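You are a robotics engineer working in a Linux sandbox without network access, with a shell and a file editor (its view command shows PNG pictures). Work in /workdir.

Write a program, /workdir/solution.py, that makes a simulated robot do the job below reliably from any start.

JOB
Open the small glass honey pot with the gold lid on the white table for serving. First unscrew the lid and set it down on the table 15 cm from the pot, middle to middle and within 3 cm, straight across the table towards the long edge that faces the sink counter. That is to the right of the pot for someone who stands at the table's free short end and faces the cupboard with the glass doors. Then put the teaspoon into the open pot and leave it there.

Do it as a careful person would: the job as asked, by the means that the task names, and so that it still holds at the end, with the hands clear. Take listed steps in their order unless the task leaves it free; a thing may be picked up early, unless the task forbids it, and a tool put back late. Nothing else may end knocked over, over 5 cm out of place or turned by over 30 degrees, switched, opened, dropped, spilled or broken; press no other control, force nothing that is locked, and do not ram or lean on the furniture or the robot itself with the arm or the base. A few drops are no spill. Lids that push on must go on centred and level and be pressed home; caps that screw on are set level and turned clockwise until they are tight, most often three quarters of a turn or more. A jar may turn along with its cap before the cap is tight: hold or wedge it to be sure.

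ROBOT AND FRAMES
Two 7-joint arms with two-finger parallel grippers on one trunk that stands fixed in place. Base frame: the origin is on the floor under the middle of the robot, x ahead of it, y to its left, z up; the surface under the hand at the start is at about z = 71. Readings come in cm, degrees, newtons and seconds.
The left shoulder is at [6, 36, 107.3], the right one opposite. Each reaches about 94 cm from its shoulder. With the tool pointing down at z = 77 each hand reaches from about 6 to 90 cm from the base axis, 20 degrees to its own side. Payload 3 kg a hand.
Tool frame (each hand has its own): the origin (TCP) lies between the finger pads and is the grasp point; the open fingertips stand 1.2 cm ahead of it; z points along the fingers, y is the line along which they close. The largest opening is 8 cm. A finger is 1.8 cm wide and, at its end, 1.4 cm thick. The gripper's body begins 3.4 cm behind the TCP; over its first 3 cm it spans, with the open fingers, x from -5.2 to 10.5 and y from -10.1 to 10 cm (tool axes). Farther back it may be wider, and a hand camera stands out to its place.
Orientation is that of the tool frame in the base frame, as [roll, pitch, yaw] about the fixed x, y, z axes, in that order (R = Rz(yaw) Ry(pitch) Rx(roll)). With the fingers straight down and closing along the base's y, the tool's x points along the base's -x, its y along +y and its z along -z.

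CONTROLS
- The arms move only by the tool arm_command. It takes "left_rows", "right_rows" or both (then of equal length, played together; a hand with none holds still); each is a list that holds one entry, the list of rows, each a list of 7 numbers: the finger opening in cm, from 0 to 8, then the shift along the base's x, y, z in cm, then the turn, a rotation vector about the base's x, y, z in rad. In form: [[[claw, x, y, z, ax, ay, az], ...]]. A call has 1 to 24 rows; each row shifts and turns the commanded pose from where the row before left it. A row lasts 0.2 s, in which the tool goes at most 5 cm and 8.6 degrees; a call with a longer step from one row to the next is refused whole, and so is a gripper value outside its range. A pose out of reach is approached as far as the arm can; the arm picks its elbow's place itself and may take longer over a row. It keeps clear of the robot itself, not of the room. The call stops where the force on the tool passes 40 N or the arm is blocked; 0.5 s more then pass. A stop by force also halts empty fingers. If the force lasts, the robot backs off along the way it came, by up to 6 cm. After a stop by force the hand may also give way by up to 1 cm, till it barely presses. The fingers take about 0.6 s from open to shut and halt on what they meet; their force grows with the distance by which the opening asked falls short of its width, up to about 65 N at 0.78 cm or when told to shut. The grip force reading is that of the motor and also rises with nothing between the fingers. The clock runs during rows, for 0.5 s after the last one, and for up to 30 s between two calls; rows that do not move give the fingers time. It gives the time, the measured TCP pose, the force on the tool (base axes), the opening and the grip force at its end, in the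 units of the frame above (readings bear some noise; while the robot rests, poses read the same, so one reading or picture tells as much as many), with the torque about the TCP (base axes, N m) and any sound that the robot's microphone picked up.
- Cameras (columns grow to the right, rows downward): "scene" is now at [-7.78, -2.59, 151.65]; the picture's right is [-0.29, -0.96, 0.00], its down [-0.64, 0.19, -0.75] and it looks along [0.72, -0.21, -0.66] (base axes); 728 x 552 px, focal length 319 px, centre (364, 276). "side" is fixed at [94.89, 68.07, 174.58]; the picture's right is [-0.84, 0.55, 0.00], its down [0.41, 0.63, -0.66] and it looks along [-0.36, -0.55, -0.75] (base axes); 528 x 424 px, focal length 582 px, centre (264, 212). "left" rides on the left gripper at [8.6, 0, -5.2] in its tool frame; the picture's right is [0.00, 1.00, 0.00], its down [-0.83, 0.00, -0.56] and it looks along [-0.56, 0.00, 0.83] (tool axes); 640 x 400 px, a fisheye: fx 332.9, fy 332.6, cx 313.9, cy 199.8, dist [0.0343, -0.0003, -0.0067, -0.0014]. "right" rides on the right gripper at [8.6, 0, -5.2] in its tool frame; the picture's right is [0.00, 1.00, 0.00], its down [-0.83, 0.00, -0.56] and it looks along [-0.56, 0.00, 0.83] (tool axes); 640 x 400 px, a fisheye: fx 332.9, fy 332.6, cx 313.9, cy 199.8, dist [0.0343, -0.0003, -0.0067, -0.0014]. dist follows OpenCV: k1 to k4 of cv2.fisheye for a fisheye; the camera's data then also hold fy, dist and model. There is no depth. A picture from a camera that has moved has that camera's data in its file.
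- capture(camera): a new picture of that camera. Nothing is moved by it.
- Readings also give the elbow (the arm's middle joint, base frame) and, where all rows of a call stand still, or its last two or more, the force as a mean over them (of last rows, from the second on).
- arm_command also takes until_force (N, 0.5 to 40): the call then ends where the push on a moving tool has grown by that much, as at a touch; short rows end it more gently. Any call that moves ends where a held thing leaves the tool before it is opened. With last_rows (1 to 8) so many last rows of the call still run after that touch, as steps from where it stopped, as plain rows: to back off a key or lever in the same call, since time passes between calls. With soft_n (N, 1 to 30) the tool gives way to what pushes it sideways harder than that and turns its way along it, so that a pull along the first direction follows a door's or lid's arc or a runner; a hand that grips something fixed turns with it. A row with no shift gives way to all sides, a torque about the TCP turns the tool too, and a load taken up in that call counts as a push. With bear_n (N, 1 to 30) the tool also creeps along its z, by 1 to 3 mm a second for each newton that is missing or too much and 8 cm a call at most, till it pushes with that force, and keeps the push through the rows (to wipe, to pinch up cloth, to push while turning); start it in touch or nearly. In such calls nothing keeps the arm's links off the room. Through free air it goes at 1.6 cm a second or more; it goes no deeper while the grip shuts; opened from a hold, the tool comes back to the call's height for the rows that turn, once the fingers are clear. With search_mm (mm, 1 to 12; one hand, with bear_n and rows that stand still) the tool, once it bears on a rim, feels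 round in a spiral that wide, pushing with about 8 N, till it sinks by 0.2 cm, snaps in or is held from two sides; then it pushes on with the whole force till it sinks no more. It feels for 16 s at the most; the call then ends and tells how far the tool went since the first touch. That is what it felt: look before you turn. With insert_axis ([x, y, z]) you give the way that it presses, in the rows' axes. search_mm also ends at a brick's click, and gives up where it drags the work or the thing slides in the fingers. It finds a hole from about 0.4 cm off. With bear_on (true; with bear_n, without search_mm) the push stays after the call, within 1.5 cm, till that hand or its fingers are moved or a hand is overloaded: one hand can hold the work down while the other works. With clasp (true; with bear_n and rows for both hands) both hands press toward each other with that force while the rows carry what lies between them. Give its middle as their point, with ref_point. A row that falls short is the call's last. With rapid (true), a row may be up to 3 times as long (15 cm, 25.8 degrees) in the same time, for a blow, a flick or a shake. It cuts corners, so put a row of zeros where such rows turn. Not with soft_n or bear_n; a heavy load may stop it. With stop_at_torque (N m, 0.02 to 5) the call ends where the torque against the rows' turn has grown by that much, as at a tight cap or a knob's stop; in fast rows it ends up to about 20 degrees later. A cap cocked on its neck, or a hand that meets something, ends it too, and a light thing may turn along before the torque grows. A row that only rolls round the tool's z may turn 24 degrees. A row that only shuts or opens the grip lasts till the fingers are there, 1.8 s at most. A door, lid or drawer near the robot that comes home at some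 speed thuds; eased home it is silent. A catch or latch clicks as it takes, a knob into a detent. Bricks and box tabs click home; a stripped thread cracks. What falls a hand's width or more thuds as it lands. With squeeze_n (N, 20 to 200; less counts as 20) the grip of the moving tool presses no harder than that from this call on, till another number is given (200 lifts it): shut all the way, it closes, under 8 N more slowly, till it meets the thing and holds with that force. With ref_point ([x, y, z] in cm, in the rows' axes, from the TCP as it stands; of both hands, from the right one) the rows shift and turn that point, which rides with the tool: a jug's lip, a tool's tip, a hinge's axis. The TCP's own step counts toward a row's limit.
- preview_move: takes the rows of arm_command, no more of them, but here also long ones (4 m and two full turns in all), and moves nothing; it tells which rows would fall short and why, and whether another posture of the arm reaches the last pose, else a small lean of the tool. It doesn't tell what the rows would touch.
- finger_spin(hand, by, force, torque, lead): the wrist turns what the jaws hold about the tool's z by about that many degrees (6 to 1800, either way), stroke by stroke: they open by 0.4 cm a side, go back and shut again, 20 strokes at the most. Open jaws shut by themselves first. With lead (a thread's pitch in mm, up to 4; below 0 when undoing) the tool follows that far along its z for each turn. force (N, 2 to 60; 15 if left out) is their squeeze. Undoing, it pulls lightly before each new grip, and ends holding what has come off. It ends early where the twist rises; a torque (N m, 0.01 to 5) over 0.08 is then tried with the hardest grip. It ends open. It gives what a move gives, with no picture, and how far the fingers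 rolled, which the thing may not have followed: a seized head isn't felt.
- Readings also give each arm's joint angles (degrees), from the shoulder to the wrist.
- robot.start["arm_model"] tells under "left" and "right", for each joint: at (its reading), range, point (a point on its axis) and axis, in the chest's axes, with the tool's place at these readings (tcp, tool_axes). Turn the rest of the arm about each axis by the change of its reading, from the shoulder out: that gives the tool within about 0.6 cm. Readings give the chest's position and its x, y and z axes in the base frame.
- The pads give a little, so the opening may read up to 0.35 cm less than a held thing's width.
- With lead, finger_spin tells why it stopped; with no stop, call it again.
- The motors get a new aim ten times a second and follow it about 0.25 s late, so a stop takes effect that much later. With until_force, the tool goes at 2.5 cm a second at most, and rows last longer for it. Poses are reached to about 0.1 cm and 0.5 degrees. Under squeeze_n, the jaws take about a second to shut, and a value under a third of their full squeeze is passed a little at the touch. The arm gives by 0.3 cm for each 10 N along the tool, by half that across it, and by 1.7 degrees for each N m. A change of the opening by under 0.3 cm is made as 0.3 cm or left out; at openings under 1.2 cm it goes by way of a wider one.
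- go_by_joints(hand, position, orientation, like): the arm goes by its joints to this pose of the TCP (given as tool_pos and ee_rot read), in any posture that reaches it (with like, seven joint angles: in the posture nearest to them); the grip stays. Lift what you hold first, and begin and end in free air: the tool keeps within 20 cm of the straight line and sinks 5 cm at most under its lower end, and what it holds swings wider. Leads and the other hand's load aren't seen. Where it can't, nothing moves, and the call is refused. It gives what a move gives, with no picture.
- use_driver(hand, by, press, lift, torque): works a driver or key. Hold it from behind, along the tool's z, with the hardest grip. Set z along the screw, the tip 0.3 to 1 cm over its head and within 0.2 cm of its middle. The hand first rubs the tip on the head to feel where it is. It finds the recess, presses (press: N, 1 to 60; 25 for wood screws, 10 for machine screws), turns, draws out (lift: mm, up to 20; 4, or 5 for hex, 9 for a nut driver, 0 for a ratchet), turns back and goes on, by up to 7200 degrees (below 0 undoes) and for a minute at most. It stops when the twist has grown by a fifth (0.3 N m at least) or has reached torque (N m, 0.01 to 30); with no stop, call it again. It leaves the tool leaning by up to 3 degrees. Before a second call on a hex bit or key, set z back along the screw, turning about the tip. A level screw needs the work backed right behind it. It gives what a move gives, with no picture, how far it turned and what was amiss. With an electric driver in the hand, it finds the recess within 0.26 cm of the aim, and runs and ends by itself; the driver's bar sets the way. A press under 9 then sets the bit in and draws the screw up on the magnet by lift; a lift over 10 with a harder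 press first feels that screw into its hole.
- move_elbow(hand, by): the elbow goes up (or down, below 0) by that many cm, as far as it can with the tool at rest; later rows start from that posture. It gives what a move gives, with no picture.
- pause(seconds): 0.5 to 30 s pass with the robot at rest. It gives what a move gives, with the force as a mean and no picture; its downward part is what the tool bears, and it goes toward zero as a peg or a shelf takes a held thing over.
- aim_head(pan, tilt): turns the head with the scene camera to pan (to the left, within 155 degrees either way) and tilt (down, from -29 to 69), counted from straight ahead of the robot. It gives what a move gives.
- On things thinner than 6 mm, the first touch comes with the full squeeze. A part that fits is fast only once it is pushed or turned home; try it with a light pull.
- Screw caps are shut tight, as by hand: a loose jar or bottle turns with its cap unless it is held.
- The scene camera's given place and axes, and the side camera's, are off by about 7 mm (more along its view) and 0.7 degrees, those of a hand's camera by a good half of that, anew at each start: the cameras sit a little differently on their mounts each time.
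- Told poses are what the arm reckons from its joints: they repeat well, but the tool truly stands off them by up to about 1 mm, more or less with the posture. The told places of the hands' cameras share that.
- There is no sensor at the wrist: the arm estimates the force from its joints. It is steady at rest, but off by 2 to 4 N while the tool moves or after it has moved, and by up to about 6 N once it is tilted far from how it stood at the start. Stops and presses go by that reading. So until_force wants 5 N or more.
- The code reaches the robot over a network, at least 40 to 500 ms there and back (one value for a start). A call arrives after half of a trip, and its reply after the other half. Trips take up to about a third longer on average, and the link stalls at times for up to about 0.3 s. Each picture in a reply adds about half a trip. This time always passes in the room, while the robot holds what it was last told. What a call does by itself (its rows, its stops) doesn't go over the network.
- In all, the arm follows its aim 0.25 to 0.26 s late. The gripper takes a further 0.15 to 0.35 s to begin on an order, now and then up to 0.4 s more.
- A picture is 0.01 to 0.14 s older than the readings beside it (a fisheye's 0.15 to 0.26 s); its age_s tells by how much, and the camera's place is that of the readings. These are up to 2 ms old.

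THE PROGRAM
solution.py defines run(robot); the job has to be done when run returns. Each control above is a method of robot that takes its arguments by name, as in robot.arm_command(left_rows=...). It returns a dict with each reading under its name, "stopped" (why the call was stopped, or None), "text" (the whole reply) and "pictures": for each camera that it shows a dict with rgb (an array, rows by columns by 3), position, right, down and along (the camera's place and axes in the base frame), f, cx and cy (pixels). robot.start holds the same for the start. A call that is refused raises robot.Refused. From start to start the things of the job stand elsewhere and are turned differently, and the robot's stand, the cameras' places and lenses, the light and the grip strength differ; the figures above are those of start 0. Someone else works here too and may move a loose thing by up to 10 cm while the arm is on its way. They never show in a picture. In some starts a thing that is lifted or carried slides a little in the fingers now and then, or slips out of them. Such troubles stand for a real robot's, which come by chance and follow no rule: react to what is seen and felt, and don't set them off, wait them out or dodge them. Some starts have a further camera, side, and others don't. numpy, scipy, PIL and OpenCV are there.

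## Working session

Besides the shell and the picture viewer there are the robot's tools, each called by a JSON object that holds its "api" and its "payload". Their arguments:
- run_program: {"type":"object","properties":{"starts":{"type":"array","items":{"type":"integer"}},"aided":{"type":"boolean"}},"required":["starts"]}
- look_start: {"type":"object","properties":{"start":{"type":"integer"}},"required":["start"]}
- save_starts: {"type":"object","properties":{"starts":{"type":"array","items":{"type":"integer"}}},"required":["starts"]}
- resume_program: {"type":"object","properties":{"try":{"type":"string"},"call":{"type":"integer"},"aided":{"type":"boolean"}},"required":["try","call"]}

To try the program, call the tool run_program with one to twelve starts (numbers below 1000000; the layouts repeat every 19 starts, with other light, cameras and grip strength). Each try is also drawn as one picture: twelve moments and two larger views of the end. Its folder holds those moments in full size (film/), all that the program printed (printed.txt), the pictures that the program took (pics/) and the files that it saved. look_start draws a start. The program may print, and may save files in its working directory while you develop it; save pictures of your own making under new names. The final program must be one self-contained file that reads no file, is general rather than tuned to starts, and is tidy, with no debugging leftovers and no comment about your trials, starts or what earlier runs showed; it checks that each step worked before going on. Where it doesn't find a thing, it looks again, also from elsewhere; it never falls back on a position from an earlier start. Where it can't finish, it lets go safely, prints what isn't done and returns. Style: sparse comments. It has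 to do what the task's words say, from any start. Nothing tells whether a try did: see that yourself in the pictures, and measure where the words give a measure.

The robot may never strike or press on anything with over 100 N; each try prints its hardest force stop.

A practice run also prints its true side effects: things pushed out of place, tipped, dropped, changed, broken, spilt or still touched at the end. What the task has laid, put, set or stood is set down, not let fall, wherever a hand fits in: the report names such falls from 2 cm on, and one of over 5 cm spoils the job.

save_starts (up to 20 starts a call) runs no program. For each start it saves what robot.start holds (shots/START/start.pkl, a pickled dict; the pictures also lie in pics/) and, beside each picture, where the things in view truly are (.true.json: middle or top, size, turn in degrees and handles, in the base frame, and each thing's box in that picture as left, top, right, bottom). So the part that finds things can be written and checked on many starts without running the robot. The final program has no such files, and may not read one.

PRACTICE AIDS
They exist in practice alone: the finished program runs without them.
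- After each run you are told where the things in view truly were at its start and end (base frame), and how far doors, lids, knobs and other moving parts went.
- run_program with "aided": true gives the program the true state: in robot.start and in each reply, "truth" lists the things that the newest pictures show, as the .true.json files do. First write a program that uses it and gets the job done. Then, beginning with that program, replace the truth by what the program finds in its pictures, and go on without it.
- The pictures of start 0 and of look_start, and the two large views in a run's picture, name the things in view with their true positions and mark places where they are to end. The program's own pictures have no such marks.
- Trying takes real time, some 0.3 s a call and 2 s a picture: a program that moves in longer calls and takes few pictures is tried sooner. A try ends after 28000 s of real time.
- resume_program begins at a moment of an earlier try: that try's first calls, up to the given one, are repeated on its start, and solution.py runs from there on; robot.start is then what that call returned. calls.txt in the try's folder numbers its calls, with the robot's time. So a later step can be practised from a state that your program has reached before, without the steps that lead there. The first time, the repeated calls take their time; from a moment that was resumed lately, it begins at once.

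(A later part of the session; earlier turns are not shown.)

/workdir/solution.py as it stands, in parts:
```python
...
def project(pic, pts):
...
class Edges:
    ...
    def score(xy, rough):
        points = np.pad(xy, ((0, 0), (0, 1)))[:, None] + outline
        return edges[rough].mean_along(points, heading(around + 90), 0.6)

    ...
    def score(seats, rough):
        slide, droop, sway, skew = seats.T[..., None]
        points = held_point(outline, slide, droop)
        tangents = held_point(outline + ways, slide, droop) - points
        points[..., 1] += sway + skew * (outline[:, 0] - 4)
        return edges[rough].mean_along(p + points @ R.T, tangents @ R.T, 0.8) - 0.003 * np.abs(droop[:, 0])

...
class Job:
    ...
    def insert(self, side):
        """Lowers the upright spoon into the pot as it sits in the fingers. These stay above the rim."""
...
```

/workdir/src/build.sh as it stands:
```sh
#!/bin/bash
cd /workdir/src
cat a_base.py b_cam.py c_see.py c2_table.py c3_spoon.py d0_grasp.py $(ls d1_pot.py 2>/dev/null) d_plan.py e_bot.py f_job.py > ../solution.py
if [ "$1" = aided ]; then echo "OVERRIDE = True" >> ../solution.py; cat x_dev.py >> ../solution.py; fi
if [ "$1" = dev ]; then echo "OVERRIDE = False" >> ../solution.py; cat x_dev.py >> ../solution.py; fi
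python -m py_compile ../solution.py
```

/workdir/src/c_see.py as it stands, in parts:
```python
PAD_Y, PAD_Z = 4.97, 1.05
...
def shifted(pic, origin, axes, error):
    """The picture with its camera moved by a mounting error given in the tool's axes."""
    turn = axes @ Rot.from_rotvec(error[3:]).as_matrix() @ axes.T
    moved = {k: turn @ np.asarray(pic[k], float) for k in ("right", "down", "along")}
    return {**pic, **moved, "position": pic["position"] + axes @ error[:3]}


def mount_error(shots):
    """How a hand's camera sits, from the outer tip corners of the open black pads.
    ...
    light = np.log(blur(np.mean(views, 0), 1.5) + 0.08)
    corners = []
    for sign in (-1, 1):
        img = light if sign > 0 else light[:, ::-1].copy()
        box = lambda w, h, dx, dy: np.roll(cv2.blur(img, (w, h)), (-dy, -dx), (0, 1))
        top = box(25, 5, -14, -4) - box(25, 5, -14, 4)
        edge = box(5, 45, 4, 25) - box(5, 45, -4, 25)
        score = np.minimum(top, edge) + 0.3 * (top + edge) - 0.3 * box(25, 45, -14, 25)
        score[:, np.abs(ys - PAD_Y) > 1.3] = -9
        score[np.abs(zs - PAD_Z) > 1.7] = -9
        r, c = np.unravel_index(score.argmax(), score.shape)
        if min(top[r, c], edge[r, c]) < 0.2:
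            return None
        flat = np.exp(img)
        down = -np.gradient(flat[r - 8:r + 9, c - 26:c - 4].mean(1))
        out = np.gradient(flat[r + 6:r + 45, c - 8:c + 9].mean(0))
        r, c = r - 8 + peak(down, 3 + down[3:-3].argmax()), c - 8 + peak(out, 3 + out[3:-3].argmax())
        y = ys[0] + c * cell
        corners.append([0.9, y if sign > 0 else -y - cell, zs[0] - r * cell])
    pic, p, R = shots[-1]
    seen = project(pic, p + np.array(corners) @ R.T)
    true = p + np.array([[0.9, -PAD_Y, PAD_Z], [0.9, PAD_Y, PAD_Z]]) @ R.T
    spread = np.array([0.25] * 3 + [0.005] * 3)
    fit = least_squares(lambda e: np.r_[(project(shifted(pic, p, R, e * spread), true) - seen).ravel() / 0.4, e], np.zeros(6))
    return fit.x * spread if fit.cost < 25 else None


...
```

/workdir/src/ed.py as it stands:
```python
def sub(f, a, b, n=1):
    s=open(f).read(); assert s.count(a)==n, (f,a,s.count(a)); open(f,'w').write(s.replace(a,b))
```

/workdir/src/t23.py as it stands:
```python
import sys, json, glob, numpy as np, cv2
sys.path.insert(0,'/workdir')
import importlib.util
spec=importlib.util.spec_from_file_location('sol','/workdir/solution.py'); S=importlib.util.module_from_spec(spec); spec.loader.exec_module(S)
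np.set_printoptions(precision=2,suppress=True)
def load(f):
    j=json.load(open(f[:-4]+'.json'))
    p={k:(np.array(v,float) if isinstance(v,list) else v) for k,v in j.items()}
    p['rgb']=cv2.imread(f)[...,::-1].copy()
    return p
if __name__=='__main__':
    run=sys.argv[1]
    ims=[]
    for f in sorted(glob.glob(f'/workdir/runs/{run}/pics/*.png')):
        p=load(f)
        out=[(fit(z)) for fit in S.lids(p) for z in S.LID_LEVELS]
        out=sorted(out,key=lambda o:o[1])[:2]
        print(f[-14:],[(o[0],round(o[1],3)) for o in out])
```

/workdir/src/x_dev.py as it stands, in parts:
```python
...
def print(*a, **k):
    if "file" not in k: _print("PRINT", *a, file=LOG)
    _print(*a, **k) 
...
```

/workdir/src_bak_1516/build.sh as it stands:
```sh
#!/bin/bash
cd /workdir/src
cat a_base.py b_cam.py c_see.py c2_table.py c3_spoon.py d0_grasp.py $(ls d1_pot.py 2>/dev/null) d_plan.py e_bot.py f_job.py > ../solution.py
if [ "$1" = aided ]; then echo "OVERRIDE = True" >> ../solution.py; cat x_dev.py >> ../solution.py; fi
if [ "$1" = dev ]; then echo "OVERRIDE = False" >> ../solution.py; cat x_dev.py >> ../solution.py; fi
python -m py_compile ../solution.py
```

{"api": "save_starts", "payload": {"starts": [3020,3021,3022,3023,3024,3025,3026,3027,3028,3029,3030,3031,3032,3033,3034,3035,3036,3037,3038,3039]}}

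```text
shots/3020: start.pkl, pics/000_scene.true.json, pics/000_right.true.json, pics/000_left.true.json, pics/000_side.true.json
shots/3021: start.pkl, pics/000_scene.true.json, pics/000_right.true.json, pics/000_left.true.json, pics/000_side.true.json
shots/3022: start.pkl, pics/000_scene.true.json, pics/000_right.true.json, pics/000_left.true.json, pics/000_side.true.json
shots/3023: start.pkl, pics/000_scene.true.json, pics/000_right.true.json, pics/000_left.true.json, pics/000_side.true.json
shots/3024: start.pkl, pics/000_scene.true.json, pics/000_right.true.json, pics/000_left.true.json, pics/000_side.true.json
shots/3025: start.pkl, pics/000_scene.true.json, pics/000_right.true.json, pics/000_left.true.json, pics/000_side.true.json
shots/3026: start.pkl, pics/000_scene.true.json, pics/000_right.true.json, pics/000_left.true.json, pics/000_side.true.json
shots/3027: start.pkl, pics/000_scene.true.json, pics/000_right.true.json, pics/000_left.true.json, pics/000_side.true.json
shots/3028: start.pkl, pics/000_scene.true.json, pics/000_right.true.json, pics/000_left.true.json, pics/000_side.true.json
shots/3029: start.pkl, pics/000_scene.true.json, pics/000_right.true.json, pics/000_left.true.json, pics/000_side.true.json
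shots/3030: start.pkl, pics/000_scene.true.json, pics/000_right.true.json, pics/000_left.true.json, pics/000_side.true.json
shots/3031: start.pkl, pics/000_scene.true.json, pics/000_right.true.json, pics/000_left.true.json, pics/000_side.true.json
shots/3032: start.pkl, pics/000_scene.true.json, pics/000_right.true.json, pics/000_left.true.json, pics/000_side.true.json
shots/3033: start.pkl, pics/000_scene.true.json, pics/000_right.true.json, pics/000_left.true.json, pics/000_side.true.json
shots/3034: start.pkl, pics/000_scene.true.json, pics/000_right.true.json, pics/000_left.true.json, pics/000_side.true.json
shots/3035: start.pkl, pics/000_scene.true.json, pics/000_right.true.json, pics/000_left.true.json, pics/000_side.true.json
shots/3036: start.pkl, pics/000_scene.true.json, pics/000_right.true.json, pics/000_left.true.json, pics/000_side.true.json
shots/3037: start.pkl, pics/000_scene.true.json, pics/000_right.true.json, pics/000_left.true.json, pics/000_side.true.json
shots/3038: start.pkl, pics/000_scene.true.json, pics/000_right.true.json, pics/000_left.true.json, pics/000_side.true.json
shots/3039: start.pkl, pics/000_scene.true.json, pics/000_right.true.json, pics/000_left.true.json, pics/000_side.true.json
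```

{"api": "save_starts", "payload": {"starts": [3040,3041,3042,3043,3044,3045,3046,3047,3048,3049,3050,3051,3052,3053,3054,3055,3056,3057,3058,3059]}}

```text
shots/3040: start.pkl, pics/000_scene.true.json, pics/000_right.true.json, pics/000_left.true.json, pics/000_side.true.json
shots/3041: start.pkl, pics/000_scene.true.json, pics/000_right.true.json, pics/000_left.true.json, pics/000_side.true.json
shots/3042: start.pkl, pics/000_scene.true.json, pics/000_right.true.json, pics/000_left.true.json, pics/000_side.true.json
shots/3043: start.pkl, pics/000_scene.true.json, pics/000_right.true.json, pics/000_left.true.json, pics/000_side.true.json
shots/3044: start.pkl, pics/000_scene.true.json, pics/000_right.true.json, pics/000_left.true.json, pics/000_side.true.json
shots/3045: start.pkl, pics/000_scene.true.json, pics/000_right.true.json, pics/000_left.true.json, pics/000_side.true.json
shots/3046: start.pkl, pics/000_scene.true.json, pics/000_right.true.json, pics/000_left.true.json, pics/000_side.true.json
shots/3047: start.pkl, pics/000_scene.true.json, pics/000_right.true.json, pics/000_left.true.json, pics/000_side.true.json
shots/3048: start.pkl, pics/000_scene.true.json, pics/000_right.true.json, pics/000_left.true.json, pics/000_side.true.json
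shots/3049: start.pkl, pics/000_scene.true.json, pics/000_right.true.json, pics/000_left.true.json, pics/000_side.true.json
shots/3050: start.pkl, pics/000_scene.true.json, pics/000_right.true.json, pics/000_left.true.json, pics/000_side.true.json
shots/3051: start.pkl, pics/000_scene.true.json, pics/000_right.true.json, pics/000_left.true.json, pics/000_side.true.json
shots/3052: start.pkl, pics/000_scene.true.json, pics/000_right.true.json, pics/000_left.true.json, pics/000_side.true.json
shots/3053: start.pkl, pics/000_scene.true.json, pics/000_right.true.json, pics/000_left.true.json, pics/000_side.true.json
shots/3054: start.pkl, pics/000_scene.true.json, pics/000_right.true.json, pics/000_left.true.json, pics/000_side.true.json
shots/3055: start.pkl, pics/000_scene.true.json, pics/000_right.true.json, pics/000_left.true.json, pics/000_side.true.json
shots/3056: start.pkl, pics/000_scene.true.json, pics/000_right.true.json, pics/000_left.true.json, pics/000_side.true.json
shots/3057: start.pkl, pics/000_scene.true.json, pics/000_right.true.json, pics/000_left.true.json, pics/000_side.true.json
shots/3058: start.pkl, pics/000_scene.true.json, pics/000_right.true.json, pics/000_left.true.json, pics/000_side.true.json
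shots/3059: start.pkl, pics/000_scene.true.json, pics/000_right.true.json, pics/000_left.true.json, pics/000_side.true.json
```

```bash
cd /workdir; ls shots | wc -l; ls shots | tr '\n' ' '; nproc; free -g; df -h /workdir | tail -1
```

```text
80
0 1 10 1013 11 12 13 14 15 16 17 18 2 3 3000 3001 3002 3003 3004 3005 3006 3007 3008 3009 3010 3011 3012 3013 3014 3015 3016 3017 3018 3019 3020 3021 3022 3023 3024 3025 3026 3027 3028 3029 3030 3031 3032 3033 3034 3035 3036 3037 3038 3039 3040 3041 3042 3043 3044 3045 3046 3047 3048 3049 3050 3051 3052 3053 3054 3055 3056 3057 3058 3059 4 5 6 7 8 9 2
               total        used        free      shared  buff/cache   available
Mem:               3           0           3           0           0           3
Swap:              0           0           0
/dev/vda        252G  4.8G   77G   6% /
```

```bash
cd /workdir/src; cat > t28.py <<'EOF'
from t23 import *
from scipy.spatial.transform import Rotation as Rot
import pickle, os
ls=S.least_squares
rows=[]
for f in sorted(glob.glob('/workdir/shots/*/start.pkl')):
    st=pickle.load(open(f,'rb')); n=f.split('/')[3]
    for side in ('left','right'):
        p=st['pictures'][side]
        R=Rot.from_euler('xyz',st[side+'_ee_rot'],degrees=True).as_matrix(); P=np.array(st[side+'_tool_pos'])
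        got=[]
        def spy(fun,x0,**k):
            r=ls(fun,x0,**k)
            r2=ls(lambda e: fun(e)*np.r_[1,1,1,1,0.2,0.2,0.2,1,1,1],x0)
            got.append((r.cost,r2.x*np.array([0.25]*3+[0.005*57.3]*3), np.abs(r2.fun[:4]).max()*0.4)); return r
        S.least_squares=spy
        e=S.mount_error([(p,P,R)])
        off=R.T@(p['position']-P)
        C=np.array([p['right'],p['down'],p['along']])@R
        if got:
            c=C@got[0][1][:3]
            print(n,side,st[side+'_gripper_width'],p['f'],'off',off,'err(cam)',c,got[0][1][3:],'cost %.1f'%got[0][0], 'true', off+got[0][1][:3])
            rows.append(np.r_[C@off,c,p['f']])
        else: print(n,side,'NONE',st[side+'_gripper_width'])
rows=np.array(rows); np.save('mount_rows.npy',rows)
print(rows.mean(0),rows.std(0)); print(np.corrcoef(rows[:,:6].T)); print((rows[:,:3]+rows[:,3:6]).std(0))
EOF
python t28.py
```

```text
0 left 8.0 332.9 off [ 8.54  0.02 -5.21] err(cam) [-0.54 -0.27 -0.16] [ 0.02  0.   -0.01] cost 3.0 true [ 8.85 -0.52 -5.2 ]
0 right 8.0 332.9 off [ 8.6   0.08 -5.04] err(cam) [ 0.09 -0.15 -0.56] [ 0.01 -0.   -0.01] cost 2.8 true [ 9.04  0.17 -5.42]
1 left 8.01 332.9 off [ 8.71 -0.   -5.21] err(cam) [0.   0.28 0.12] [ 0.04 -0.   -0.04] cost 0.7 true [ 8.41  0.   -5.26]
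1 right 8.01 332.9 off [ 8.69 -0.08 -5.06] err(cam) [ 0.23 -0.32  0.78] [-0.07  0.    0.05] cost 6.1 true [ 8.51  0.15 -4.23]
10 left 8.0 332.9 off [ 8.67 -0.06 -5.19] err(cam) [ 0.08 -0.15 -0.26] [ 0.23  0.   -0.18] cost 1.4 true [ 8.94  0.02 -5.32]
10 right 8.0 332.9 off [ 8.58 -0.09 -5.04] err(cam) [ 0.18 -0.15 -0.7 ] [ 0.3  -0.   -0.24] cost 5.3 true [ 9.1   0.09 -5.53]
1013 left 8.0 332.9 off [ 8.13  0.08 -4.49] err(cam) [-0.54 -0.26 -1.86] [ 0.16 -0.   -0.12] cost 30.5 true [ 9.39 -0.46 -5.88]
1013 right 8.0 332.9 off [ 8.72  0.05 -5.03] err(cam) [ 0.01  0.12 -0.13] [ 0.06 -0.   -0.05] cost 0.3 true [ 8.7   0.06 -5.2 ]
11 left 8.01 332.9 off [ 8.59 -0.02 -5.22] err(cam) [ 0.21 -0.08  0.79] [-0.1   0.    0.08] cost 5.4 true [ 8.21  0.19 -4.52]
11 right 8.01 332.9 off [ 8.56  0.02 -5.09] err(cam) [ 0.21 -0.15 -0.25] [-0.03  0.    0.02] cost 1.0 true [ 8.82  0.23 -5.21]
12 left 8.01 332.9 off [ 8.64  0.06 -5.21] err(cam) [0.   0.15 0.36] [-0.26 -0.    0.21] cost 2.0 true [ 8.31  0.07 -5.  ]
12 right 8.01 332.9 off [ 8.69  0.07 -5.08] err(cam) [-0.28 -0.24  0.42] [ 0.42  0.   -0.3 ] cost 4.3 true [ 8.66 -0.21 -4.6 ]
13 left 8.01 332.9 off [ 8.65  0.07 -5.21] err(cam) [-0.9  -0.43  0.28] [-0.08  0.    0.07] cost 8.2 true [ 8.85 -0.82 -4.73]
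13 right 8.01 332.9 off [ 8.72  0.02 -5.03] err(cam) [ 0.13 -0.09 -0.76] [ 0.01 -0.   -0.01] cost 4.8 true [ 9.23  0.15 -5.61]
14 left 8.02 332.9 off [ 8.66  0.05 -5.23] err(cam) [-0.01 -0.08 -0.39] [ 0.04 -0.   -0.03] cost 1.3 true [ 8.95  0.03 -5.51]
14 right 8.02 332.9 off [ 8.7   0.02 -5.1 ] err(cam) [-0.13  0.32  0.5 ] [ 0.08 -0.   -0.06] cost 3.0 true [ 8.15 -0.11 -4.87]
15 left 8.01 332.9 off [ 8.67  0.07 -5.25] err(cam) [-0.64 -0.35  1.14] [ 0.31  0.01 -0.21] cost 15.3 true [ 8.31 -0.57 -4.1 ]
15 right 8.01 332.9 off [ 8.7   0.02 -5.09] err(cam) [ 0.34 -0.21  0.37] [-0.03  0.    0.02] cost 2.3 true [ 8.67  0.36 -4.67]
16 left 7.99 332.9 off [ 8.72 -0.03 -5.25] err(cam) [-0.28  0.15  0.06] [-0.17 -0.    0.15] cost 1.1 true [ 8.56 -0.31 -5.28]
16 right 7.99 332.9 off [ 8.6  -0.11 -5.04] err(cam) [ 0.23 -0.07 -0.42] [-0.5 -0.   0.4] cost 4.7 true [ 8.9   0.12 -5.34]
17 left 7.99 332.9 off [ 8.66  0.06 -5.23] err(cam) [-0.53  0.12  0.08] [ 0.22 -0.   -0.17] cost 2.8 true [ 8.51 -0.47 -5.23]
17 right 7.99 332.9 off [ 8.69  0.02 -5.11] err(cam) [ 0.14 -0.17 -0.14] [-0.2   0.    0.15] cost 0.9 true [ 8.91  0.16 -5.13]
18 left 8.0 332.9 off [ 8.7  -0.04 -5.19] err(cam) [ 0.15  0.21 -0.24] [-0.03 -0.    0.03] cost 1.0 true [ 8.66  0.11 -5.5 ]
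18 right 8.0 332.9 off [ 8.66 -0.07 -5.09] err(cam) [-0.67 -0.03  0.07] [ 0.08  0.   -0.06] cost 3.5 true [ 8.64 -0.74 -5.01]
2 left 8.0 332.9 off [ 8.64 -0.13 -5.24] err(cam) [ 0.56 -0.23 -0.6 ] [-0.24  0.    0.19] cost 6.4 true [ 9.17  0.43 -5.61]
2 right 8.0 332.9 off [ 8.55 -0.04 -5.04] err(cam) [ 0.2  -0.16 -0.72] [-0.47 -0.    0.37] cost 7.1 true [ 9.09  0.16 -5.54]
3 left 8.01 332.9 off [ 8.59 -0.02 -5.23] err(cam) [0.3  0.19 0.38] [ 0.1  -0.   -0.09] cost 2.3 true [ 8.22  0.29 -5.02]
3 right 8.01 332.9 off [ 8.6   0.08 -5.07] err(cam) [ 0.15  0.38 -0.05] [ 0.62 -0.   -0.54] cost 6.0 true [ 8.31  0.23 -5.32]
3000 left 8.0 332.9 off [ 8.58  0.07 -5.17] err(cam) [ 0.37 -0.31 -0.15] [-0.09  0.    0.07] cost 2.0 true [ 8.92  0.43 -5.12]
3000 right 8.0 332.9 off [ 8.67  0.09 -5.05] err(cam) [0.16 0.38 0.46] [-0.04 -0.    0.03] cost 3.0 true [ 8.1   0.25 -4.88]
3001 left 7.99 332.9 off [ 8.72 -0.05 -5.24] err(cam) [0.13 0.   0.65] [ 0.41  0.   -0.32] cost 5.4 true [ 8.35  0.08 -4.7 ]
3001 right 7.99 332.9 off [ 8.64 -0.12 -5.05] err(cam) [-0.17  0.17 -0.2 ] [-0.25 -0.    0.21] cost 1.5 true [ 8.62 -0.28 -5.31]
3002 left 8.02 332.9 off [ 8.68  0.04 -5.22] err(cam) [ 0.18 -0.04  0.7 ] [-0.14  0.    0.1 ] cost 4.3 true [ 8.32  0.22 -4.62]
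3002 right 8.02 332.9 off [ 8.72 -0.03 -5.09] err(cam) [ 0.07 -0.03  0.45] [-0.07  0.    0.05] cost 1.7 true [ 8.49  0.03 -4.7 ]
3003 left 8.01 332.9 off [ 8.58  0.03 -5.23] err(cam) [ 0.32 -0.57 -0.21] [-0.12  0.    0.08] cost 3.7 true [ 9.17  0.35 -5.09]
3003 right 8.01 332.9 off [ 8.6   0.07 -5.04] err(cam) [ 0.19  0.08 -0.72] [-0.23 -0.    0.19] cost 5.0 true [ 8.94  0.26 -5.68]
3004 left 8.0 332.9 off [ 8.67 -0.07 -5.24] err(cam) [ 0.28 -0.22  0.99] [-0.01  0.    0.01] cost 8.7 true [ 8.29  0.2  -4.3 ]
3004 right 8.0 332.9 off [ 8.57 -0.07 -5.06] err(cam) [-0.16  0.23 -0.23] [-0.24 -0.    0.21] cost 1.7 true [ 8.51 -0.23 -5.38]
3005 left 8.0 332.9 off [ 8.7  -0.03 -5.2 ] err(cam) [-0.22 -0.19 -0.9 ] [ 0.2  -0.   -0.16] cost 7.5 true [ 9.36 -0.25 -5.84]
3005 right 8.0 332.9 off [ 8.66 -0.09 -5.1 ] err(cam) [ 0.06 -0.14  0.31] [ 0.06  0.   -0.04] cost 1.0 true [ 8.6  -0.03 -4.77]
3006 left 8.0 332.9 off [ 8.71 -0.08 -5.19] err(cam) [ 0.07 -0.31  0.47] [ 0.22  0.   -0.16] cost 3.0 true [ 8.71 -0.01 -4.63]
3006 right 8.0 332.9 off [ 8.62 -0.08 -5.05] err(cam) [0.02 0.32 0.2 ] [-0.07 -0.    0.06] cost 1.2 true [ 8.24 -0.06 -5.07]
3007 left 8.0 332.9 off [ 8.62 -0.1  -5.27] err(cam) [-0.15  0.16 -0.08] [ 0.12 -0.   -0.1 ] cost 0.6 true [ 8.53 -0.25 -5.43]
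3007 right 8.0 332.9 off [ 8.6  -0.06 -5.08] err(cam) [-0.12  0.28 -0.37] [-0.02 -0.    0.02] cost 1.8 true [ 8.58 -0.18 -5.54]
3008 left 7.99 332.9 off [ 8.57 -0.01 -5.2 ] err(cam) [ 0.14 -0.04  0.15] [-0.09  0.    0.07] cost 0.4 true [ 8.51  0.13 -5.05]
3008 right 7.99 332.9 off [ 8.6   0.07 -5.1 ] err(cam) [-0.03 -0.15 -0.01] [-0.04  0.    0.03] cost 0.2 true [ 8.73  0.04 -5.02]
3009 left 8.01 332.9 off [ 8.62  0.06 -5.23] err(cam) [-0.18  0.11  0.33] [-0.17 -0.    0.14] cost 1.5 true [ 8.35 -0.12 -5.02]
3009 right 8.01 332.9 off [ 8.67  0.07 -5.07] err(cam) [-0.19  0.36  0.08] [-0.25 -0.    0.21] cost 2.1 true [ 8.32 -0.12 -5.21]
3010 left 7.99 332.9 off [ 8.68  0.1  -5.23] err(cam) [-0.09  0.02  0.33] [ 0.47  0.   -0.38] cost 3.4 true [ 8.48  0.01 -4.97]
3010 right 7.99 332.9 off [ 8.74  0.06 -5.05] err(cam) [ 0.28  0.11 -0.26] [ 0.18 -0.   -0.15] cost 1.6 true [ 8.79  0.33 -5.33]
3011 left 8.01 332.9 off [ 8.57 -0.01 -5.19] err(cam) [ 0.29 -0.11  0.13] [ 0.05  0.   -0.05] cost 0.9 true [ 8.59  0.28 -5.03]
3011 right 8.01 332.9 off [ 8.58  0.1  -5.06] err(cam) [ 0.1   0.01 -0.3 ] [-0.03 -0.    0.03] cost 0.8 true [ 8.74  0.2  -5.31]
3012 left 8.0 332.9 off [ 8.57  0.04 -5.21] err(cam) [-0.3  -0.2  -0.44] [ 0.16  0.   -0.13] cost 2.9 true [ 8.99 -0.26 -5.46]
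3012 right 8.0 332.9 off [ 8.62  0.1  -5.03] err(cam) [-0.32 -0.12  1.03] [ 0.13  0.   -0.09] cost 9.5 true [ 8.14 -0.22 -4.11]
3013 left 8.0 332.9 off [ 8.57  0.04 -5.25] err(cam) [ 0.26 -0.18 -0.15] [-0.07  0.    0.06] cost 1.0 true [ 8.8   0.3  -5.27]
3013 right 8.0 332.9 off [ 8.63  0.12 -5.05] err(cam) [ 0.06  0.12 -0.58] [ 0.19 -0.   -0.16] cost 3.2 true [ 8.86  0.18 -5.59]
3014 left 7.99 332.9 off [ 8.69 -0.06 -5.21] err(cam) [-0.03 -0.02  0.06] [ 0.03  0.   -0.03] cost 0.0 true [ 8.67 -0.09 -5.15]
3014 right 7.99 332.9 off [ 8.62 -0.11 -5.09] err(cam) [ 0.24 -0.05  0.33] [ 0.04  0.   -0.03] cost 1.3 true [ 8.47  0.13 -4.79]
3015 left 7.99 332.9 off [ 8.58  0.01 -5.22] err(cam) [-0.32  0.18 -0.28] [ 0.1  -0.   -0.08] cost 1.8 true [ 8.59 -0.31 -5.56]
3015 right 7.99 332.9 off [ 8.6   0.06 -5.06] err(cam) [-0.32  0.03 -0.11] [-0.08 -0.    0.07] cost 0.9 true [ 8.63 -0.26 -5.17]
3016 left 8.0 332.9 off [ 8.69  0.01 -5.23] err(cam) [-0.3   0.24  0.14] [-0.18 -0.    0.15] cost 1.7 true [ 8.41 -0.29 -5.25]
3016 right 8.0 332.9 off [ 8.71 -0.03 -5.1 ] err(cam) [0.24 0.23 0.54] [-0.28 -0.    0.22] cost 4.0 true [ 8.22  0.22 -4.79]
3017 left 8.0 332.9 off [ 8.59  0.06 -5.23] err(cam) [0.24 0.06 0.13] [ 0.02 -0.   -0.02] cost 0.6 true [ 8.47  0.3  -5.16]
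3017 right 8.0 332.9 off [ 8.68  0.09 -5.06] err(cam) [-0.3  -0.18  0.15] [-0.28  0.    0.22] cost 2.0 true [ 8.75 -0.21 -4.83]
3018 left 8.01 332.9 off [ 8.59 -0.06 -5.21] err(cam) [0.05 0.04 0.48] [-0.02  0.    0.02] cost 1.9 true [ 8.28 -0.01 -4.84]
3018 right 8.01 332.9 off [ 8.56 -0.04 -5.03] err(cam) [ 0.12  0.02 -0.98] [-0.34 -0.    0.29] cost 9.1 true [ 9.1   0.08 -5.86]
3019 left 7.99 332.9 off [ 8.66 -0.04 -5.22] err(cam) [-0.14 -0.01  0.68] [-0.05  0.    0.04] cost 3.9 true [ 8.29 -0.18 -4.65]
3019 right 7.99 332.9 off [ 8.59 -0.06 -5.08] err(cam) [-0.15 -0.13 -0.6 ] [-0.15 -0.    0.12] cost 3.5 true [ 9.04 -0.21 -5.51]
3020 left 8.01 332.9 off [ 8.68 -0.07 -5.21] err(cam) [ 0.3   0.16 -0.46] [-0.08 -0.    0.07] cost 2.6 true [ 8.81  0.23 -5.68]
3020 right 8.01 332.9 off [ 8.63 -0.11 -5.05] err(cam) [ 0.04 -0.34 -0.32] [-0.17  0.    0.13] cost 2.0 true [ 9.09 -0.07 -5.13]
3021 left 7.99 332.9 off [ 8.65 -0.05 -5.22] err(cam) [ 0.38 -0.16 -0.13] [-0.24  0.    0.18] cost 2.1 true [ 8.85  0.33 -5.23]
3021 right 7.99 332.9 off [ 8.58 -0.05 -5.08] err(cam) [-0.03 -0.26 -0.83] [ 0.26  0.   -0.2 ] cost 6.8 true [ 9.26 -0.08 -5.62]
3022 left 8.0 332.9 off [ 8.73 -0.07 -5.23] err(cam) [0.18 0.26 1.04] [ 0.15  0.   -0.12] cost 9.6 true [ 7.93  0.11 -4.52]
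3022 right 8.0 332.9 off [ 8.66 -0.11 -5.03] err(cam) [0.2  0.33 0.91] [-0.15 -0.    0.12] cost 8.0 true [ 7.87  0.08 -4.47]
3023 left 8.02 332.9 off [ 8.55 -0.03 -5.2 ] err(cam) [-0.08 -0.31  0.01] [ 0.13  0.   -0.1 ] cost 1.0 true [ 8.8  -0.1  -5.01]
3023 right 8.02 332.9 off [ 8.58  0.06 -5.05] err(cam) [ 0.32 -0.34  0.71] [-0.11  0.    0.07] cost 5.8 true [ 8.47  0.39 -4.27]
3024 left 8.0 332.9 off [ 8.61  0.07 -5.22] err(cam) [-0.08 -0.25 -0.68] [ 0.04  0.   -0.03] cost 4.2 true [ 9.2  -0.01 -5.64]
3024 right 8.0 332.9 off [ 8.67  0.09 -5.03] err(cam) [0.13 0.36 0.45] [ 0.11 -0.   -0.09] cost 2.9 true [ 8.12  0.21 -4.86]
3025 left 7.99 332.9 off [ 8.58  0.04 -5.23] err(cam) [-0.03 -0.32 -0.64] [-0.07  0.    0.06] cost 4.1 true [ 9.2   0.   -5.58]
3025 right 7.99 332.9 off [ 8.66  0.12 -5.04] err(cam) [-0.29  0.11 -0.4 ] [-0.03 -0.    0.03] cost 2.0 true [ 8.79 -0.17 -5.43]
3026 left 8.02 332.9 off [ 8.62 -0.04 -5.23] err(cam) [ 0.17  0.32 -0.12] [-0.03 -0.    0.03] cost 1.2 true [ 8.42  0.13 -5.51]
3026 right 8.02 332.9 off [ 8.58 -0.   -5.07] err(cam) [-0.28  0.35 -0.19] [-0.17 -0.    0.15] cost 2.2 true [ 8.4  -0.28 -5.43]
3027 left 8.01 332.9 off [ 8.56 -0.   -5.23] err(cam) [-0.03 -0.1   0.54] [-0.03  0.    0.03] cost 2.4 true [ 8.34 -0.04 -4.73]
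3027 right 8.01 332.9 off [ 8.57  0.1  -5.04] err(cam) [ 0.   -0.02 -0.43] [-0.09 -0.    0.07] cost 1.6 true [ 8.83  0.11 -5.39]
3028 left 8.0 332.9 off [ 8.71 -0.06 -5.23] err(cam) [0.21 0.34 0.46] [ 0.02 -0.   -0.02] cost 3.0 true [ 8.17  0.14 -5.04]
3028 right 8.0 332.9 off [ 8.62 -0.1  -5.03] err(cam) [ 0.07 -0.29 -0.21] [-0.41  0.    0.31] cost 2.9 true [ 8.98 -0.04 -5.04]
3029 left 8.0 332.9 off [ 8.7  -0.08 -5.22] err(cam) [-0.08  0.1  -0.08] [-0.3  -0.    0.24] cost 1.2 true [ 8.66 -0.16 -5.34]
3029 right 8.0 332.9 off [ 8.62 -0.11 -5.03] err(cam) [-0.49  0.32 -0.69] [-0.09 -0.    0.09] cost 6.4 true [ 8.74 -0.6  -5.78]
3030 left 7.99 332.9 off [ 8.62  0.09 -5.23] err(cam) [ 0.23 -0.56  0.23] [ 0.04  0.01 -0.03] cost 3.3 true [ 8.95  0.32 -4.72]
3030 right 7.99 332.9 off [ 8.71  0.07 -5.05] err(cam) [ 0.14  0.23 -0.08] [ 0.29 -0.   -0.24] cost 1.6 true [ 8.56  0.21 -5.24]
3031 left 7.99 332.9 off [ 8.66 -0.09 -5.19] err(cam) [ 0.19 -0.47 -0.19] [ 0.1   0.   -0.08] cost 2.4 true [ 9.16  0.1  -5.09]
3031 right 7.99 332.9 off [ 8.6  -0.07 -5.04] err(cam) [ 0.12 -0.19 -0.03] [-0.06  0.    0.04] cost 0.4 true [ 8.77  0.04 -4.96]
3032 left 7.99 332.9 off [ 8.57 -0.01 -5.21] err(cam) [ 0.18 -0.03  0.12] [-0.03  0.    0.02] cost 0.4 true [ 8.52  0.17 -5.09]
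3032 right 7.99 332.9 off [ 8.59  0.07 -5.05] err(cam) [-0.12  0.2  -0.25] [ 0.13 -0.   -0.11] cost 1.1 true [ 8.56 -0.05 -5.37]
3033 left 8.01 332.9 off [ 8.61 -0.1  -5.24] err(cam) [0.16 0.02 0.31] [ 0.17  0.   -0.14] cost 1.3 true [ 8.42  0.06 -4.99]
3033 right 8.01 332.9 off [ 8.55 -0.04 -5.04] err(cam) [-0.43 -0.02 -0.46] [-0.04 -0.    0.04] cost 3.1 true [ 8.82 -0.47 -5.41]
3034 left 8.01 332.9 off [ 8.67 -0.12 -5.22] err(cam) [-0.24  0.02  0.4 ] [-0.08  0.    0.07] cost 1.8 true [ 8.43 -0.36 -4.9 ]
3034 right 8.01 332.9 off [ 8.61 -0.06 -5.05] err(cam) [ 0.05  0.09 -0.13] [ 0.23 -0.   -0.19] cost 0.8 true [ 8.61 -0.01 -5.21]
3035 left 8.0 332.9 off [ 8.69 -0.08 -5.25] err(cam) [0.19 0.12 0.63] [-0.08  0.    0.06] cost 3.6 true [ 8.24  0.11 -4.8 ]
3035 right 8.0 332.9 off [ 8.6  -0.09 -5.03] err(cam) [-0.1   0.19 -0.09] [-0.19 -0.    0.16] cost 0.9 true [ 8.49 -0.18 -5.22]
3036 left 8.01 332.9 off [ 8.56  0.   -5.21] err(cam) [ 0.06 -0.6   0.48] [ 0.46  0.01 -0.32] cost 6.8 true [ 8.78  0.06 -4.48]
3036 right 8.01 332.9 off [ 8.58  0.02 -5.06] err(cam) [ 0.11 -0.29  0.88] [ 0.16  0.   -0.11] cost 7.1 true [ 8.33  0.13 -4.17]
3037 left 8.0 332.9 off [ 8.6  -0.07 -5.21] err(cam) [ 0.12 -0.05 -0.91] [-0.05 -0.    0.04] cost 6.7 true [ 9.16  0.05 -5.93]
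3037 right 8.0 332.9 off [ 8.56 -0.02 -5.08] err(cam) [-0.3  -0.25 -0.36] [-0.05  0.    0.04] cost 2.2 true [ 8.96 -0.32 -5.23]
3038 left 8.0 332.9 off [ 8.69 -0.02 -5.23] err(cam) [-0.23 -0.01  0.17] [-0.12  0.    0.1 ] cost 0.8 true [ 8.61 -0.25 -5.07]
3038 right 8.0 332.9 off [ 8.62 -0.08 -5.06] err(cam) [-0.37 -0.18  0.16] [-0.26  0.    0.2 ] cost 2.2 true [ 8.68 -0.45 -4.83]
3039 left 8.0 332.9 off [ 8.56  0.   -5.22] err(cam) [ 0.29 -0.73  0.32] [ 0.26  0.01 -0.19] cost 6.3 true [ 8.99  0.29 -4.55]
3039 right 8.0 332.9 off [ 8.59  0.08 -5.04] err(cam) [ 0.04  0.32 -0.12] [ 0.03 -0.   -0.03] cost 0.9 true [ 8.39  0.12 -5.31]
3040 left 8.0 332.9 off [ 8.73 -0.04 -5.2 ] err(cam) [ 0.11 -0.04  0.07] [-0.04  0.    0.03] cost 0.2 true [ 8.72  0.07 -5.12]
3040 right 8.0 332.9 off [ 8.67 -0.07 -5.05] err(cam) [ 0.29 -0.22  0.42] [ 0.12  0.   -0.09] cost 2.6 true [ 8.62  0.22 -4.57]
3041 left 8.0 332.9 off [ 8.58 -0.05 -5.23] err(cam) [ 0.09 -0.56 -0.79] [ 0.08  0.   -0.06] cost 7.5 true [ 9.48  0.04 -5.57]
3041 right 8.0 332.9 off [ 8.59  0.03 -5.1 ] err(cam) [-0.69  0.11 -0.76] [-0.14 -0.    0.12] cost 8.5 true [ 8.93 -0.66 -5.79]
3042 left 8.0 332.9 off [ 8.67 -0.03 -5.2 ] err(cam) [-0.04 -0.13  0.22] [ 0.07  0.   -0.05] cost 0.6 true [ 8.65 -0.08 -4.95]
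3042 right 8.0 332.9 off [ 8.61 -0.11 -5.08] err(cam) [ 0.32 -0.44  0.41] [ 0.03  0.   -0.03] cost 3.6 true [ 8.74  0.21 -4.5 ]
3043 left 8.0 332.9 off [ 8.63  0.06 -5.22] err(cam) [ 0.   -0.25  0.  ] [ 0.04  0.   -0.03] cost 0.5 true [ 8.84  0.06 -5.08]
3043 right 8.0 332.9 off [ 8.68  0.07 -5.08] err(cam) [-0.33  0.4   0.12] [-0.24 -0.    0.2 ] cost 2.8 true [ 8.28 -0.26 -5.2 ]
3044 left 8.0 332.9 off [ 8.72  0.04 -5.24] err(cam) [ 0.02 -0.07 -0.35] [ 0.19 -0.   -0.15] cost 1.4 true [ 8.98  0.06 -5.49]
3044 right 8.0 332.9 off [ 8.72 -0.04 -5.02] err(cam) [-0.01  0.09 -0.06] [-0.12 -0.    0.1 ] cost 0.3 true [ 8.68 -0.05 -5.12]
3045 left 8.01 332.9 off [ 8.6   0.05 -5.2 ] err(cam) [ 0.02 -0.23  1.73] [ 0.11  0.01 -0.07] cost 24.2 true [ 7.82  0.06 -3.64]
3045 right 8.01 332.9 off [ 8.64  0.07 -5.07] err(cam) [ 0.1   0.31 -0.36] [ 0.1  -0.   -0.08] cost 2.0 true [ 8.59  0.17 -5.55]
3046 left 8.0 332.9 off [ 8.69  0.09 -5.22] err(cam) [ 0.33 -0.24 -0.17] [ 0.04  0.   -0.03] cost 1.6 true [ 8.99  0.42 -5.23]
3046 right 8.0 332.9 off [ 8.72 -0.01 -5.06] err(cam) [ 0.12 -0.31  0.71] [-0.11  0.    0.08] cost 4.9 true [ 8.58  0.11 -4.3 ]
3047 left 8.01 332.9 off [ 8.66 -0.06 -5.23] err(cam) [ 0.12  0.44 -0.41] [ 0.01 -0.   -0.01] cost 3.0 true [ 8.53  0.06 -5.82]
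3047 right 8.01 332.9 off [ 8.61 -0.08 -5.02] err(cam) [ 0.41 -0.15 -0.57] [-0.23 -0.    0.18] cost 4.6 true [ 9.05  0.33 -5.41]
3048 left 7.99 332.9 off [ 8.73  0.06 -5.22] err(cam) [ 0.07  0.35 -0.24] [-0.04 -0.    0.03] cost 1.5 true [ 8.57  0.13 -5.61]
3048 right 7.99 332.9 off [ 8.74 -0.07 -5.02] err(cam) [-0.01  0.24 -0.96] [-0.03 -0.    0.02] cost 7.7 true [ 9.08 -0.07 -5.95]
3049 left 8.0 332.9 off [ 8.59 -0.   -5.22] err(cam) [-0.07 -0.48  0.11] [ 0.11  0.   -0.08] cost 2.0 true [ 8.93 -0.07 -4.86]
3049 right 8.0 332.9 off [ 8.6   0.06 -5.13] err(cam) [ 0.17 -0.09  0.43] [ 0.12  0.   -0.1 ] cost 1.9 true [ 8.43  0.23 -4.72]
3050 left 8.01 332.9 off [ 8.69 -0.05 -5.23] err(cam) [-0.46 -0.3   0.  ] [-0.23  0.    0.18] cost 2.9 true [ 8.94 -0.51 -5.06]
3050 right 8.01 332.9 off [ 8.68 -0.08 -5.07] err(cam) [-0.05  0.17 -0.69] [ 0.02 -0.   -0.02] cost 4.0 true [ 8.93 -0.13 -5.73]
3051 left 8.0 332.9 off [ 8.71  0.05 -5.2 ] err(cam) [-0.27 -0.06 -0.11] [-0.1   0.    0.08] cost 0.8 true [ 8.82 -0.22 -5.25]
3051 right 8.0 332.9 off [ 8.74 -0.02 -5.02] err(cam) [0.01 0.04 0.62] [-0.07  0.    0.05] cost 3.2 true [ 8.36 -0.01 -4.53]
3052 left 8.0 332.9 off [ 8.62  0.09 -5.23] err(cam) [-0.01 -0.26 -0.54] [ 0.11  0.   -0.09] cost 3.0 true [ 9.14  0.08 -5.53]
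3052 right 8.0 332.9 off [ 8.71  0.1  -5.01] err(cam) [0.58 0.11 0.92] [-0.06  0.    0.03] cost 9.3 true [ 8.1   0.67 -4.32]
3053 left 7.99 332.9 off [ 8.7  -0.04 -5.23] err(cam) [-0.06 -0.22 -0.13] [-0.16  0.    0.12] cost 0.8 true [ 8.95 -0.1  -5.21]
3053 right 7.99 332.9 off [ 8.66 -0.09 -5.08] err(cam) [0.08 0.02 0.13] [-0.03  0.    0.02] cost 0.2 true [ 8.58 -0.01 -4.98]
3054 left 8.0 332.9 off [ 8.61 -0.05 -5.22] err(cam) [0.2 0.2 0.2] [ 0.16 -0.   -0.13] cost 1.2 true [ 8.34  0.14 -5.17]
3054 right 8.0 332.9 off [ 8.57 -0.04 -5.05] err(cam) [ 0.33  0.26 -0.01] [-0.43 -0.    0.35] cost 3.4 true [ 8.36  0.29 -5.2 ]
3055 left 8.0 332.9 off [ 8.55  0.02 -5.24] err(cam) [ 0.43 -0.42  0.12] [-0.06  0.    0.04] cost 2.9 true [ 8.83  0.45 -4.9 ]
3055 right 8.0 332.9 off [ 8.61  0.1  -5.04] err(cam) [ 0.44 -0.42 -0.48] [-0.25  0.    0.18] cost 5.3 true [ 9.23  0.54 -5.19]
3056 left 7.99 332.9 off [ 8.58 -0.03 -5.19] err(cam) [ 0.17 -0.47  0.55] [-0.05  0.01  0.03] cost 4.3 true [ 8.66  0.14 -4.47]
3056 right 7.99 332.9 off [ 8.57  0.01 -5.09] err(cam) [ 0.14  0.1  -0.07] [-0.1  -0.    0.08] cost 0.4 true [ 8.52  0.15 -5.2 ]
3057 left 8.0 332.9 off [ 8.55  0.05 -5.22] err(cam) [0.89 0.01 0.31] [ 0.19  0.   -0.16] cost 7.2 true [ 8.37  0.94 -4.97]
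3057 right 8.0 332.9 off [ 8.61  0.11 -5.04] err(cam) [0.02 0.02 0.34] [-0.45  0.    0.35] cost 3.1 true [ 8.4   0.14 -4.77]
3058 left 8.01 332.9 off [ 8.56  0.03 -5.22] err(cam) [-0.   -0.01  0.61] [-0.1   0.    0.08] cost 3.0 true [ 8.23  0.03 -4.72]
3058 right 8.01 332.9 off [ 8.65  0.12 -5.03] err(cam) [-0.39 -0.01 -0.15] [ 0.05 -0.   -0.03] cost 1.3 true [ 8.75 -0.27 -5.14]
3059 left 7.99 332.9 off [ 8.65 -0.06 -5.23] err(cam) [-0.39 -0.12 -0.44] [-0.02 -0.    0.02] cost 2.8 true [ 9.   -0.45 -5.52]
3059 right 7.99 332.9 off [ 8.58 -0.08 -5.03] err(cam) [ 0.2   0.08 -0.64] [-0.05 -0.    0.04] cost 3.6 true [ 8.87  0.12 -5.61]
4 left 8.01 332.9 off [ 8.7   0.01 -5.19] err(cam) [0.14 0.25 0.65] [ 0.19 -0.   -0.15] cost 4.4 true [ 8.12  0.15 -4.8 ]
4 right 8.01 332.9 off [ 8.71 -0.04 -5.02] err(cam) [-0.05  0.11 -0.05] [-0.03 -0.    0.03] cost 0.1 true [ 8.65 -0.08 -5.12]
5 left 7.99 332.9 off [ 8.58  0.05 -5.21] err(cam) [-0.1   0.03 -0.98] [ 0.21 -0.   -0.18] cost 8.2 true [ 9.11 -0.05 -6.03]
5 right 7.99 332.9 off [ 8.68  0.08 -5.03] err(cam) [ 0.1  -0.36 -0.91] [ 0.18  0.   -0.14] cost 8.1 true [ 9.49  0.17 -5.58]
6 left 7.99 332.9 off [ 8.73  0.   -5.2 ] err(cam) [-0.03 -0.14 -0.04] [-0.24  0.    0.19] cost 0.8 true [ 8.87 -0.03 -5.15]
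6 right 7.99 332.9 off [ 8.74 -0.07 -5.03] err(cam) [ 0.14  0.15 -0.12] [-0.21 -0.    0.17] cost 0.9 true [ 8.68  0.07 -5.22]
7 left 7.99 332.9 off [ 8.71  0.05 -5.22] err(cam) [-0.14 -0.04 -0.07] [-0.06  0.    0.05] cost 0.2 true [ 8.78 -0.09 -5.25]
7 right 7.99 332.9 off [ 8.73 -0.03 -5.03] err(cam) [-0.23 -0.05  0.5 ] [ 0.02  0.   -0.01] cost 2.4 true [ 8.49 -0.26 -4.59]
8 left 8.0 332.9 off [ 8.62 -0.05 -5.19] err(cam) [ 0.04 -0.19  0.57] [-0.11  0.    0.08] cost 2.9 true [ 8.45 -0.01 -4.62]
8 right 8.0 332.9 off [ 8.62 -0.05 -5.  ] err(cam) [-0.42  0.48 -0.79] [ 0.04 -0.01 -0.03] cost 8.0 true [ 8.67 -0.46 -5.92]
9 left 8.02 332.9 off [ 8.67  0.06 -5.2 ] err(cam) [0.53 0.15 0.04] [ 0.11 -0.   -0.1 ] cost 2.4 true [ 8.53  0.59 -5.25]
9 right 8.02 332.9 off [ 8.73 -0.01 -5.09] err(cam) [-0.11 -0.08  0.23] [ 0.13  0.   -0.1 ] cost 0.7 true [ 8.67 -0.12 -4.86]
[ -0.    -4.25  -9.1    0.02  -0.04  -0.   332.9 ] [0.07 0.07 0.1  0.26 0.24 0.51 0.  ]
[[ 1.    0.04  0.1  -0.1  -0.03 -0.01]
 [ 0.04  1.   -0.24  0.04 -0.34 -0.01]
 [ 0.1  -0.24  1.   -0.1   0.03 -0.37]
 [-0.1   0.04 -0.1   1.   -0.08  0.15]
 [-0.03 -0.34  0.03 -0.08  1.   -0.02]
 [-0.01 -0.01 -0.37  0.15 -0.02  1.  ]]
[0.27 0.23 0.49]
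```

```bash
cd /workdir/src; cp -r ../src ../src_bak_1800; cat > /tmp/e.py <<'EOF'
import sys; sys.path.insert(0,'/workdir/src')
from ed import sub
sub('c_see.py','''score[:, np.abs(ys - PAD_Y) > 1.3] = -9
        score[np.abs(zs - PAD_Z) > 1.7] = -9''','''score[:, np.abs(ys - PAD_Y) > 1.9] = -9
        score[np.abs(zs - PAD_Z) > 2.0] = -9''')
sub('c_see.py','''    spread = np.array([0.25] * 3 + [0.005] * 3)
    fit = least_squares(lambda e: np.r_[(project(shifted(pic, p, R, e * spread), true) - seen).ravel() / 0.4, e], np.zeros(6))
    return fit.x * spread if fit.cost < 25 else None''','''    usual = np.array([0.25 * pic["right"], 0.25 * pic["down"], 0.5 * pic["along"]]) @ R
    error = lambda e: np.r_[e[:3] @ usual, 0.005 * e[3:]]
    fit = least_squares(lambda e: np.r_[(project(shifted(pic, p, R, error(e)), true) - seen).ravel() / 0.4, e], np.zeros(6))
    return error(fit.x) if fit.cost < 25 else None''')
EOF
python /tmp/e.py; ./build.sh; cat > t29.py <<'EOF'
from t23 import *
from scipy.spatial.transform import Rotation as Rot
import pickle, os
spec=importlib.util.spec_from_file_location('old','/workdir/runs/019_start1013/solution.py'); O=importlib.util.module_from_spec(spec); spec.loader.exec_module(O)
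ls=S.least_squares; costs=[]; D=[]
def spy(fun,x0,**k):
    r=ls(fun,x0,**k)
    if len(x0)==6: costs.append(r.cost)
    return r
S.least_squares=spy
for f in sorted(glob.glob('/workdir/shots/*/start.pkl')):
    st=pickle.load(open(f,'rb')); n=f.split('/')[3]
    for side in ('left','right'):
        p=st['pictures'][side]
        R=Rot.from_euler('xyz',st[side+'_ee_rot'],degrees=True).as_matrix(); P=np.array(st[side+'_tool_pos'])
        e=S.mount_error([(p,P,R)]); o=O.mount_error([(p,P,R)])
        if e is None or o is None or np.abs(e-o)[:3].max()>0.03: print(n,side,e,o)
print(np.sort(costs)[-10:])
EOF
python t29.py
```

```text
1013 left [ 1.25 -0.51 -1.4   0.    0.   -0.  ] None
[4.34 5.1  5.44 5.73 5.95 6.49 6.63 7.64 7.8  9.95]
```

```bash
cd /workdir/src; ./build.sh dev; cat lg.sh
```

```text
#!/bin/bash
# lg.sh run pattern before after
grep -v '^spoons_in' /workdir/runs/$1/log.txt | grep -m${5:-1} -B$3 -A$4 "$2" | sed 's/np.float64//g; s/array//g; s/  */ /g; s/stopped in row//; s/the force on the tool changed.*/touch/' | cut -c1-250
```

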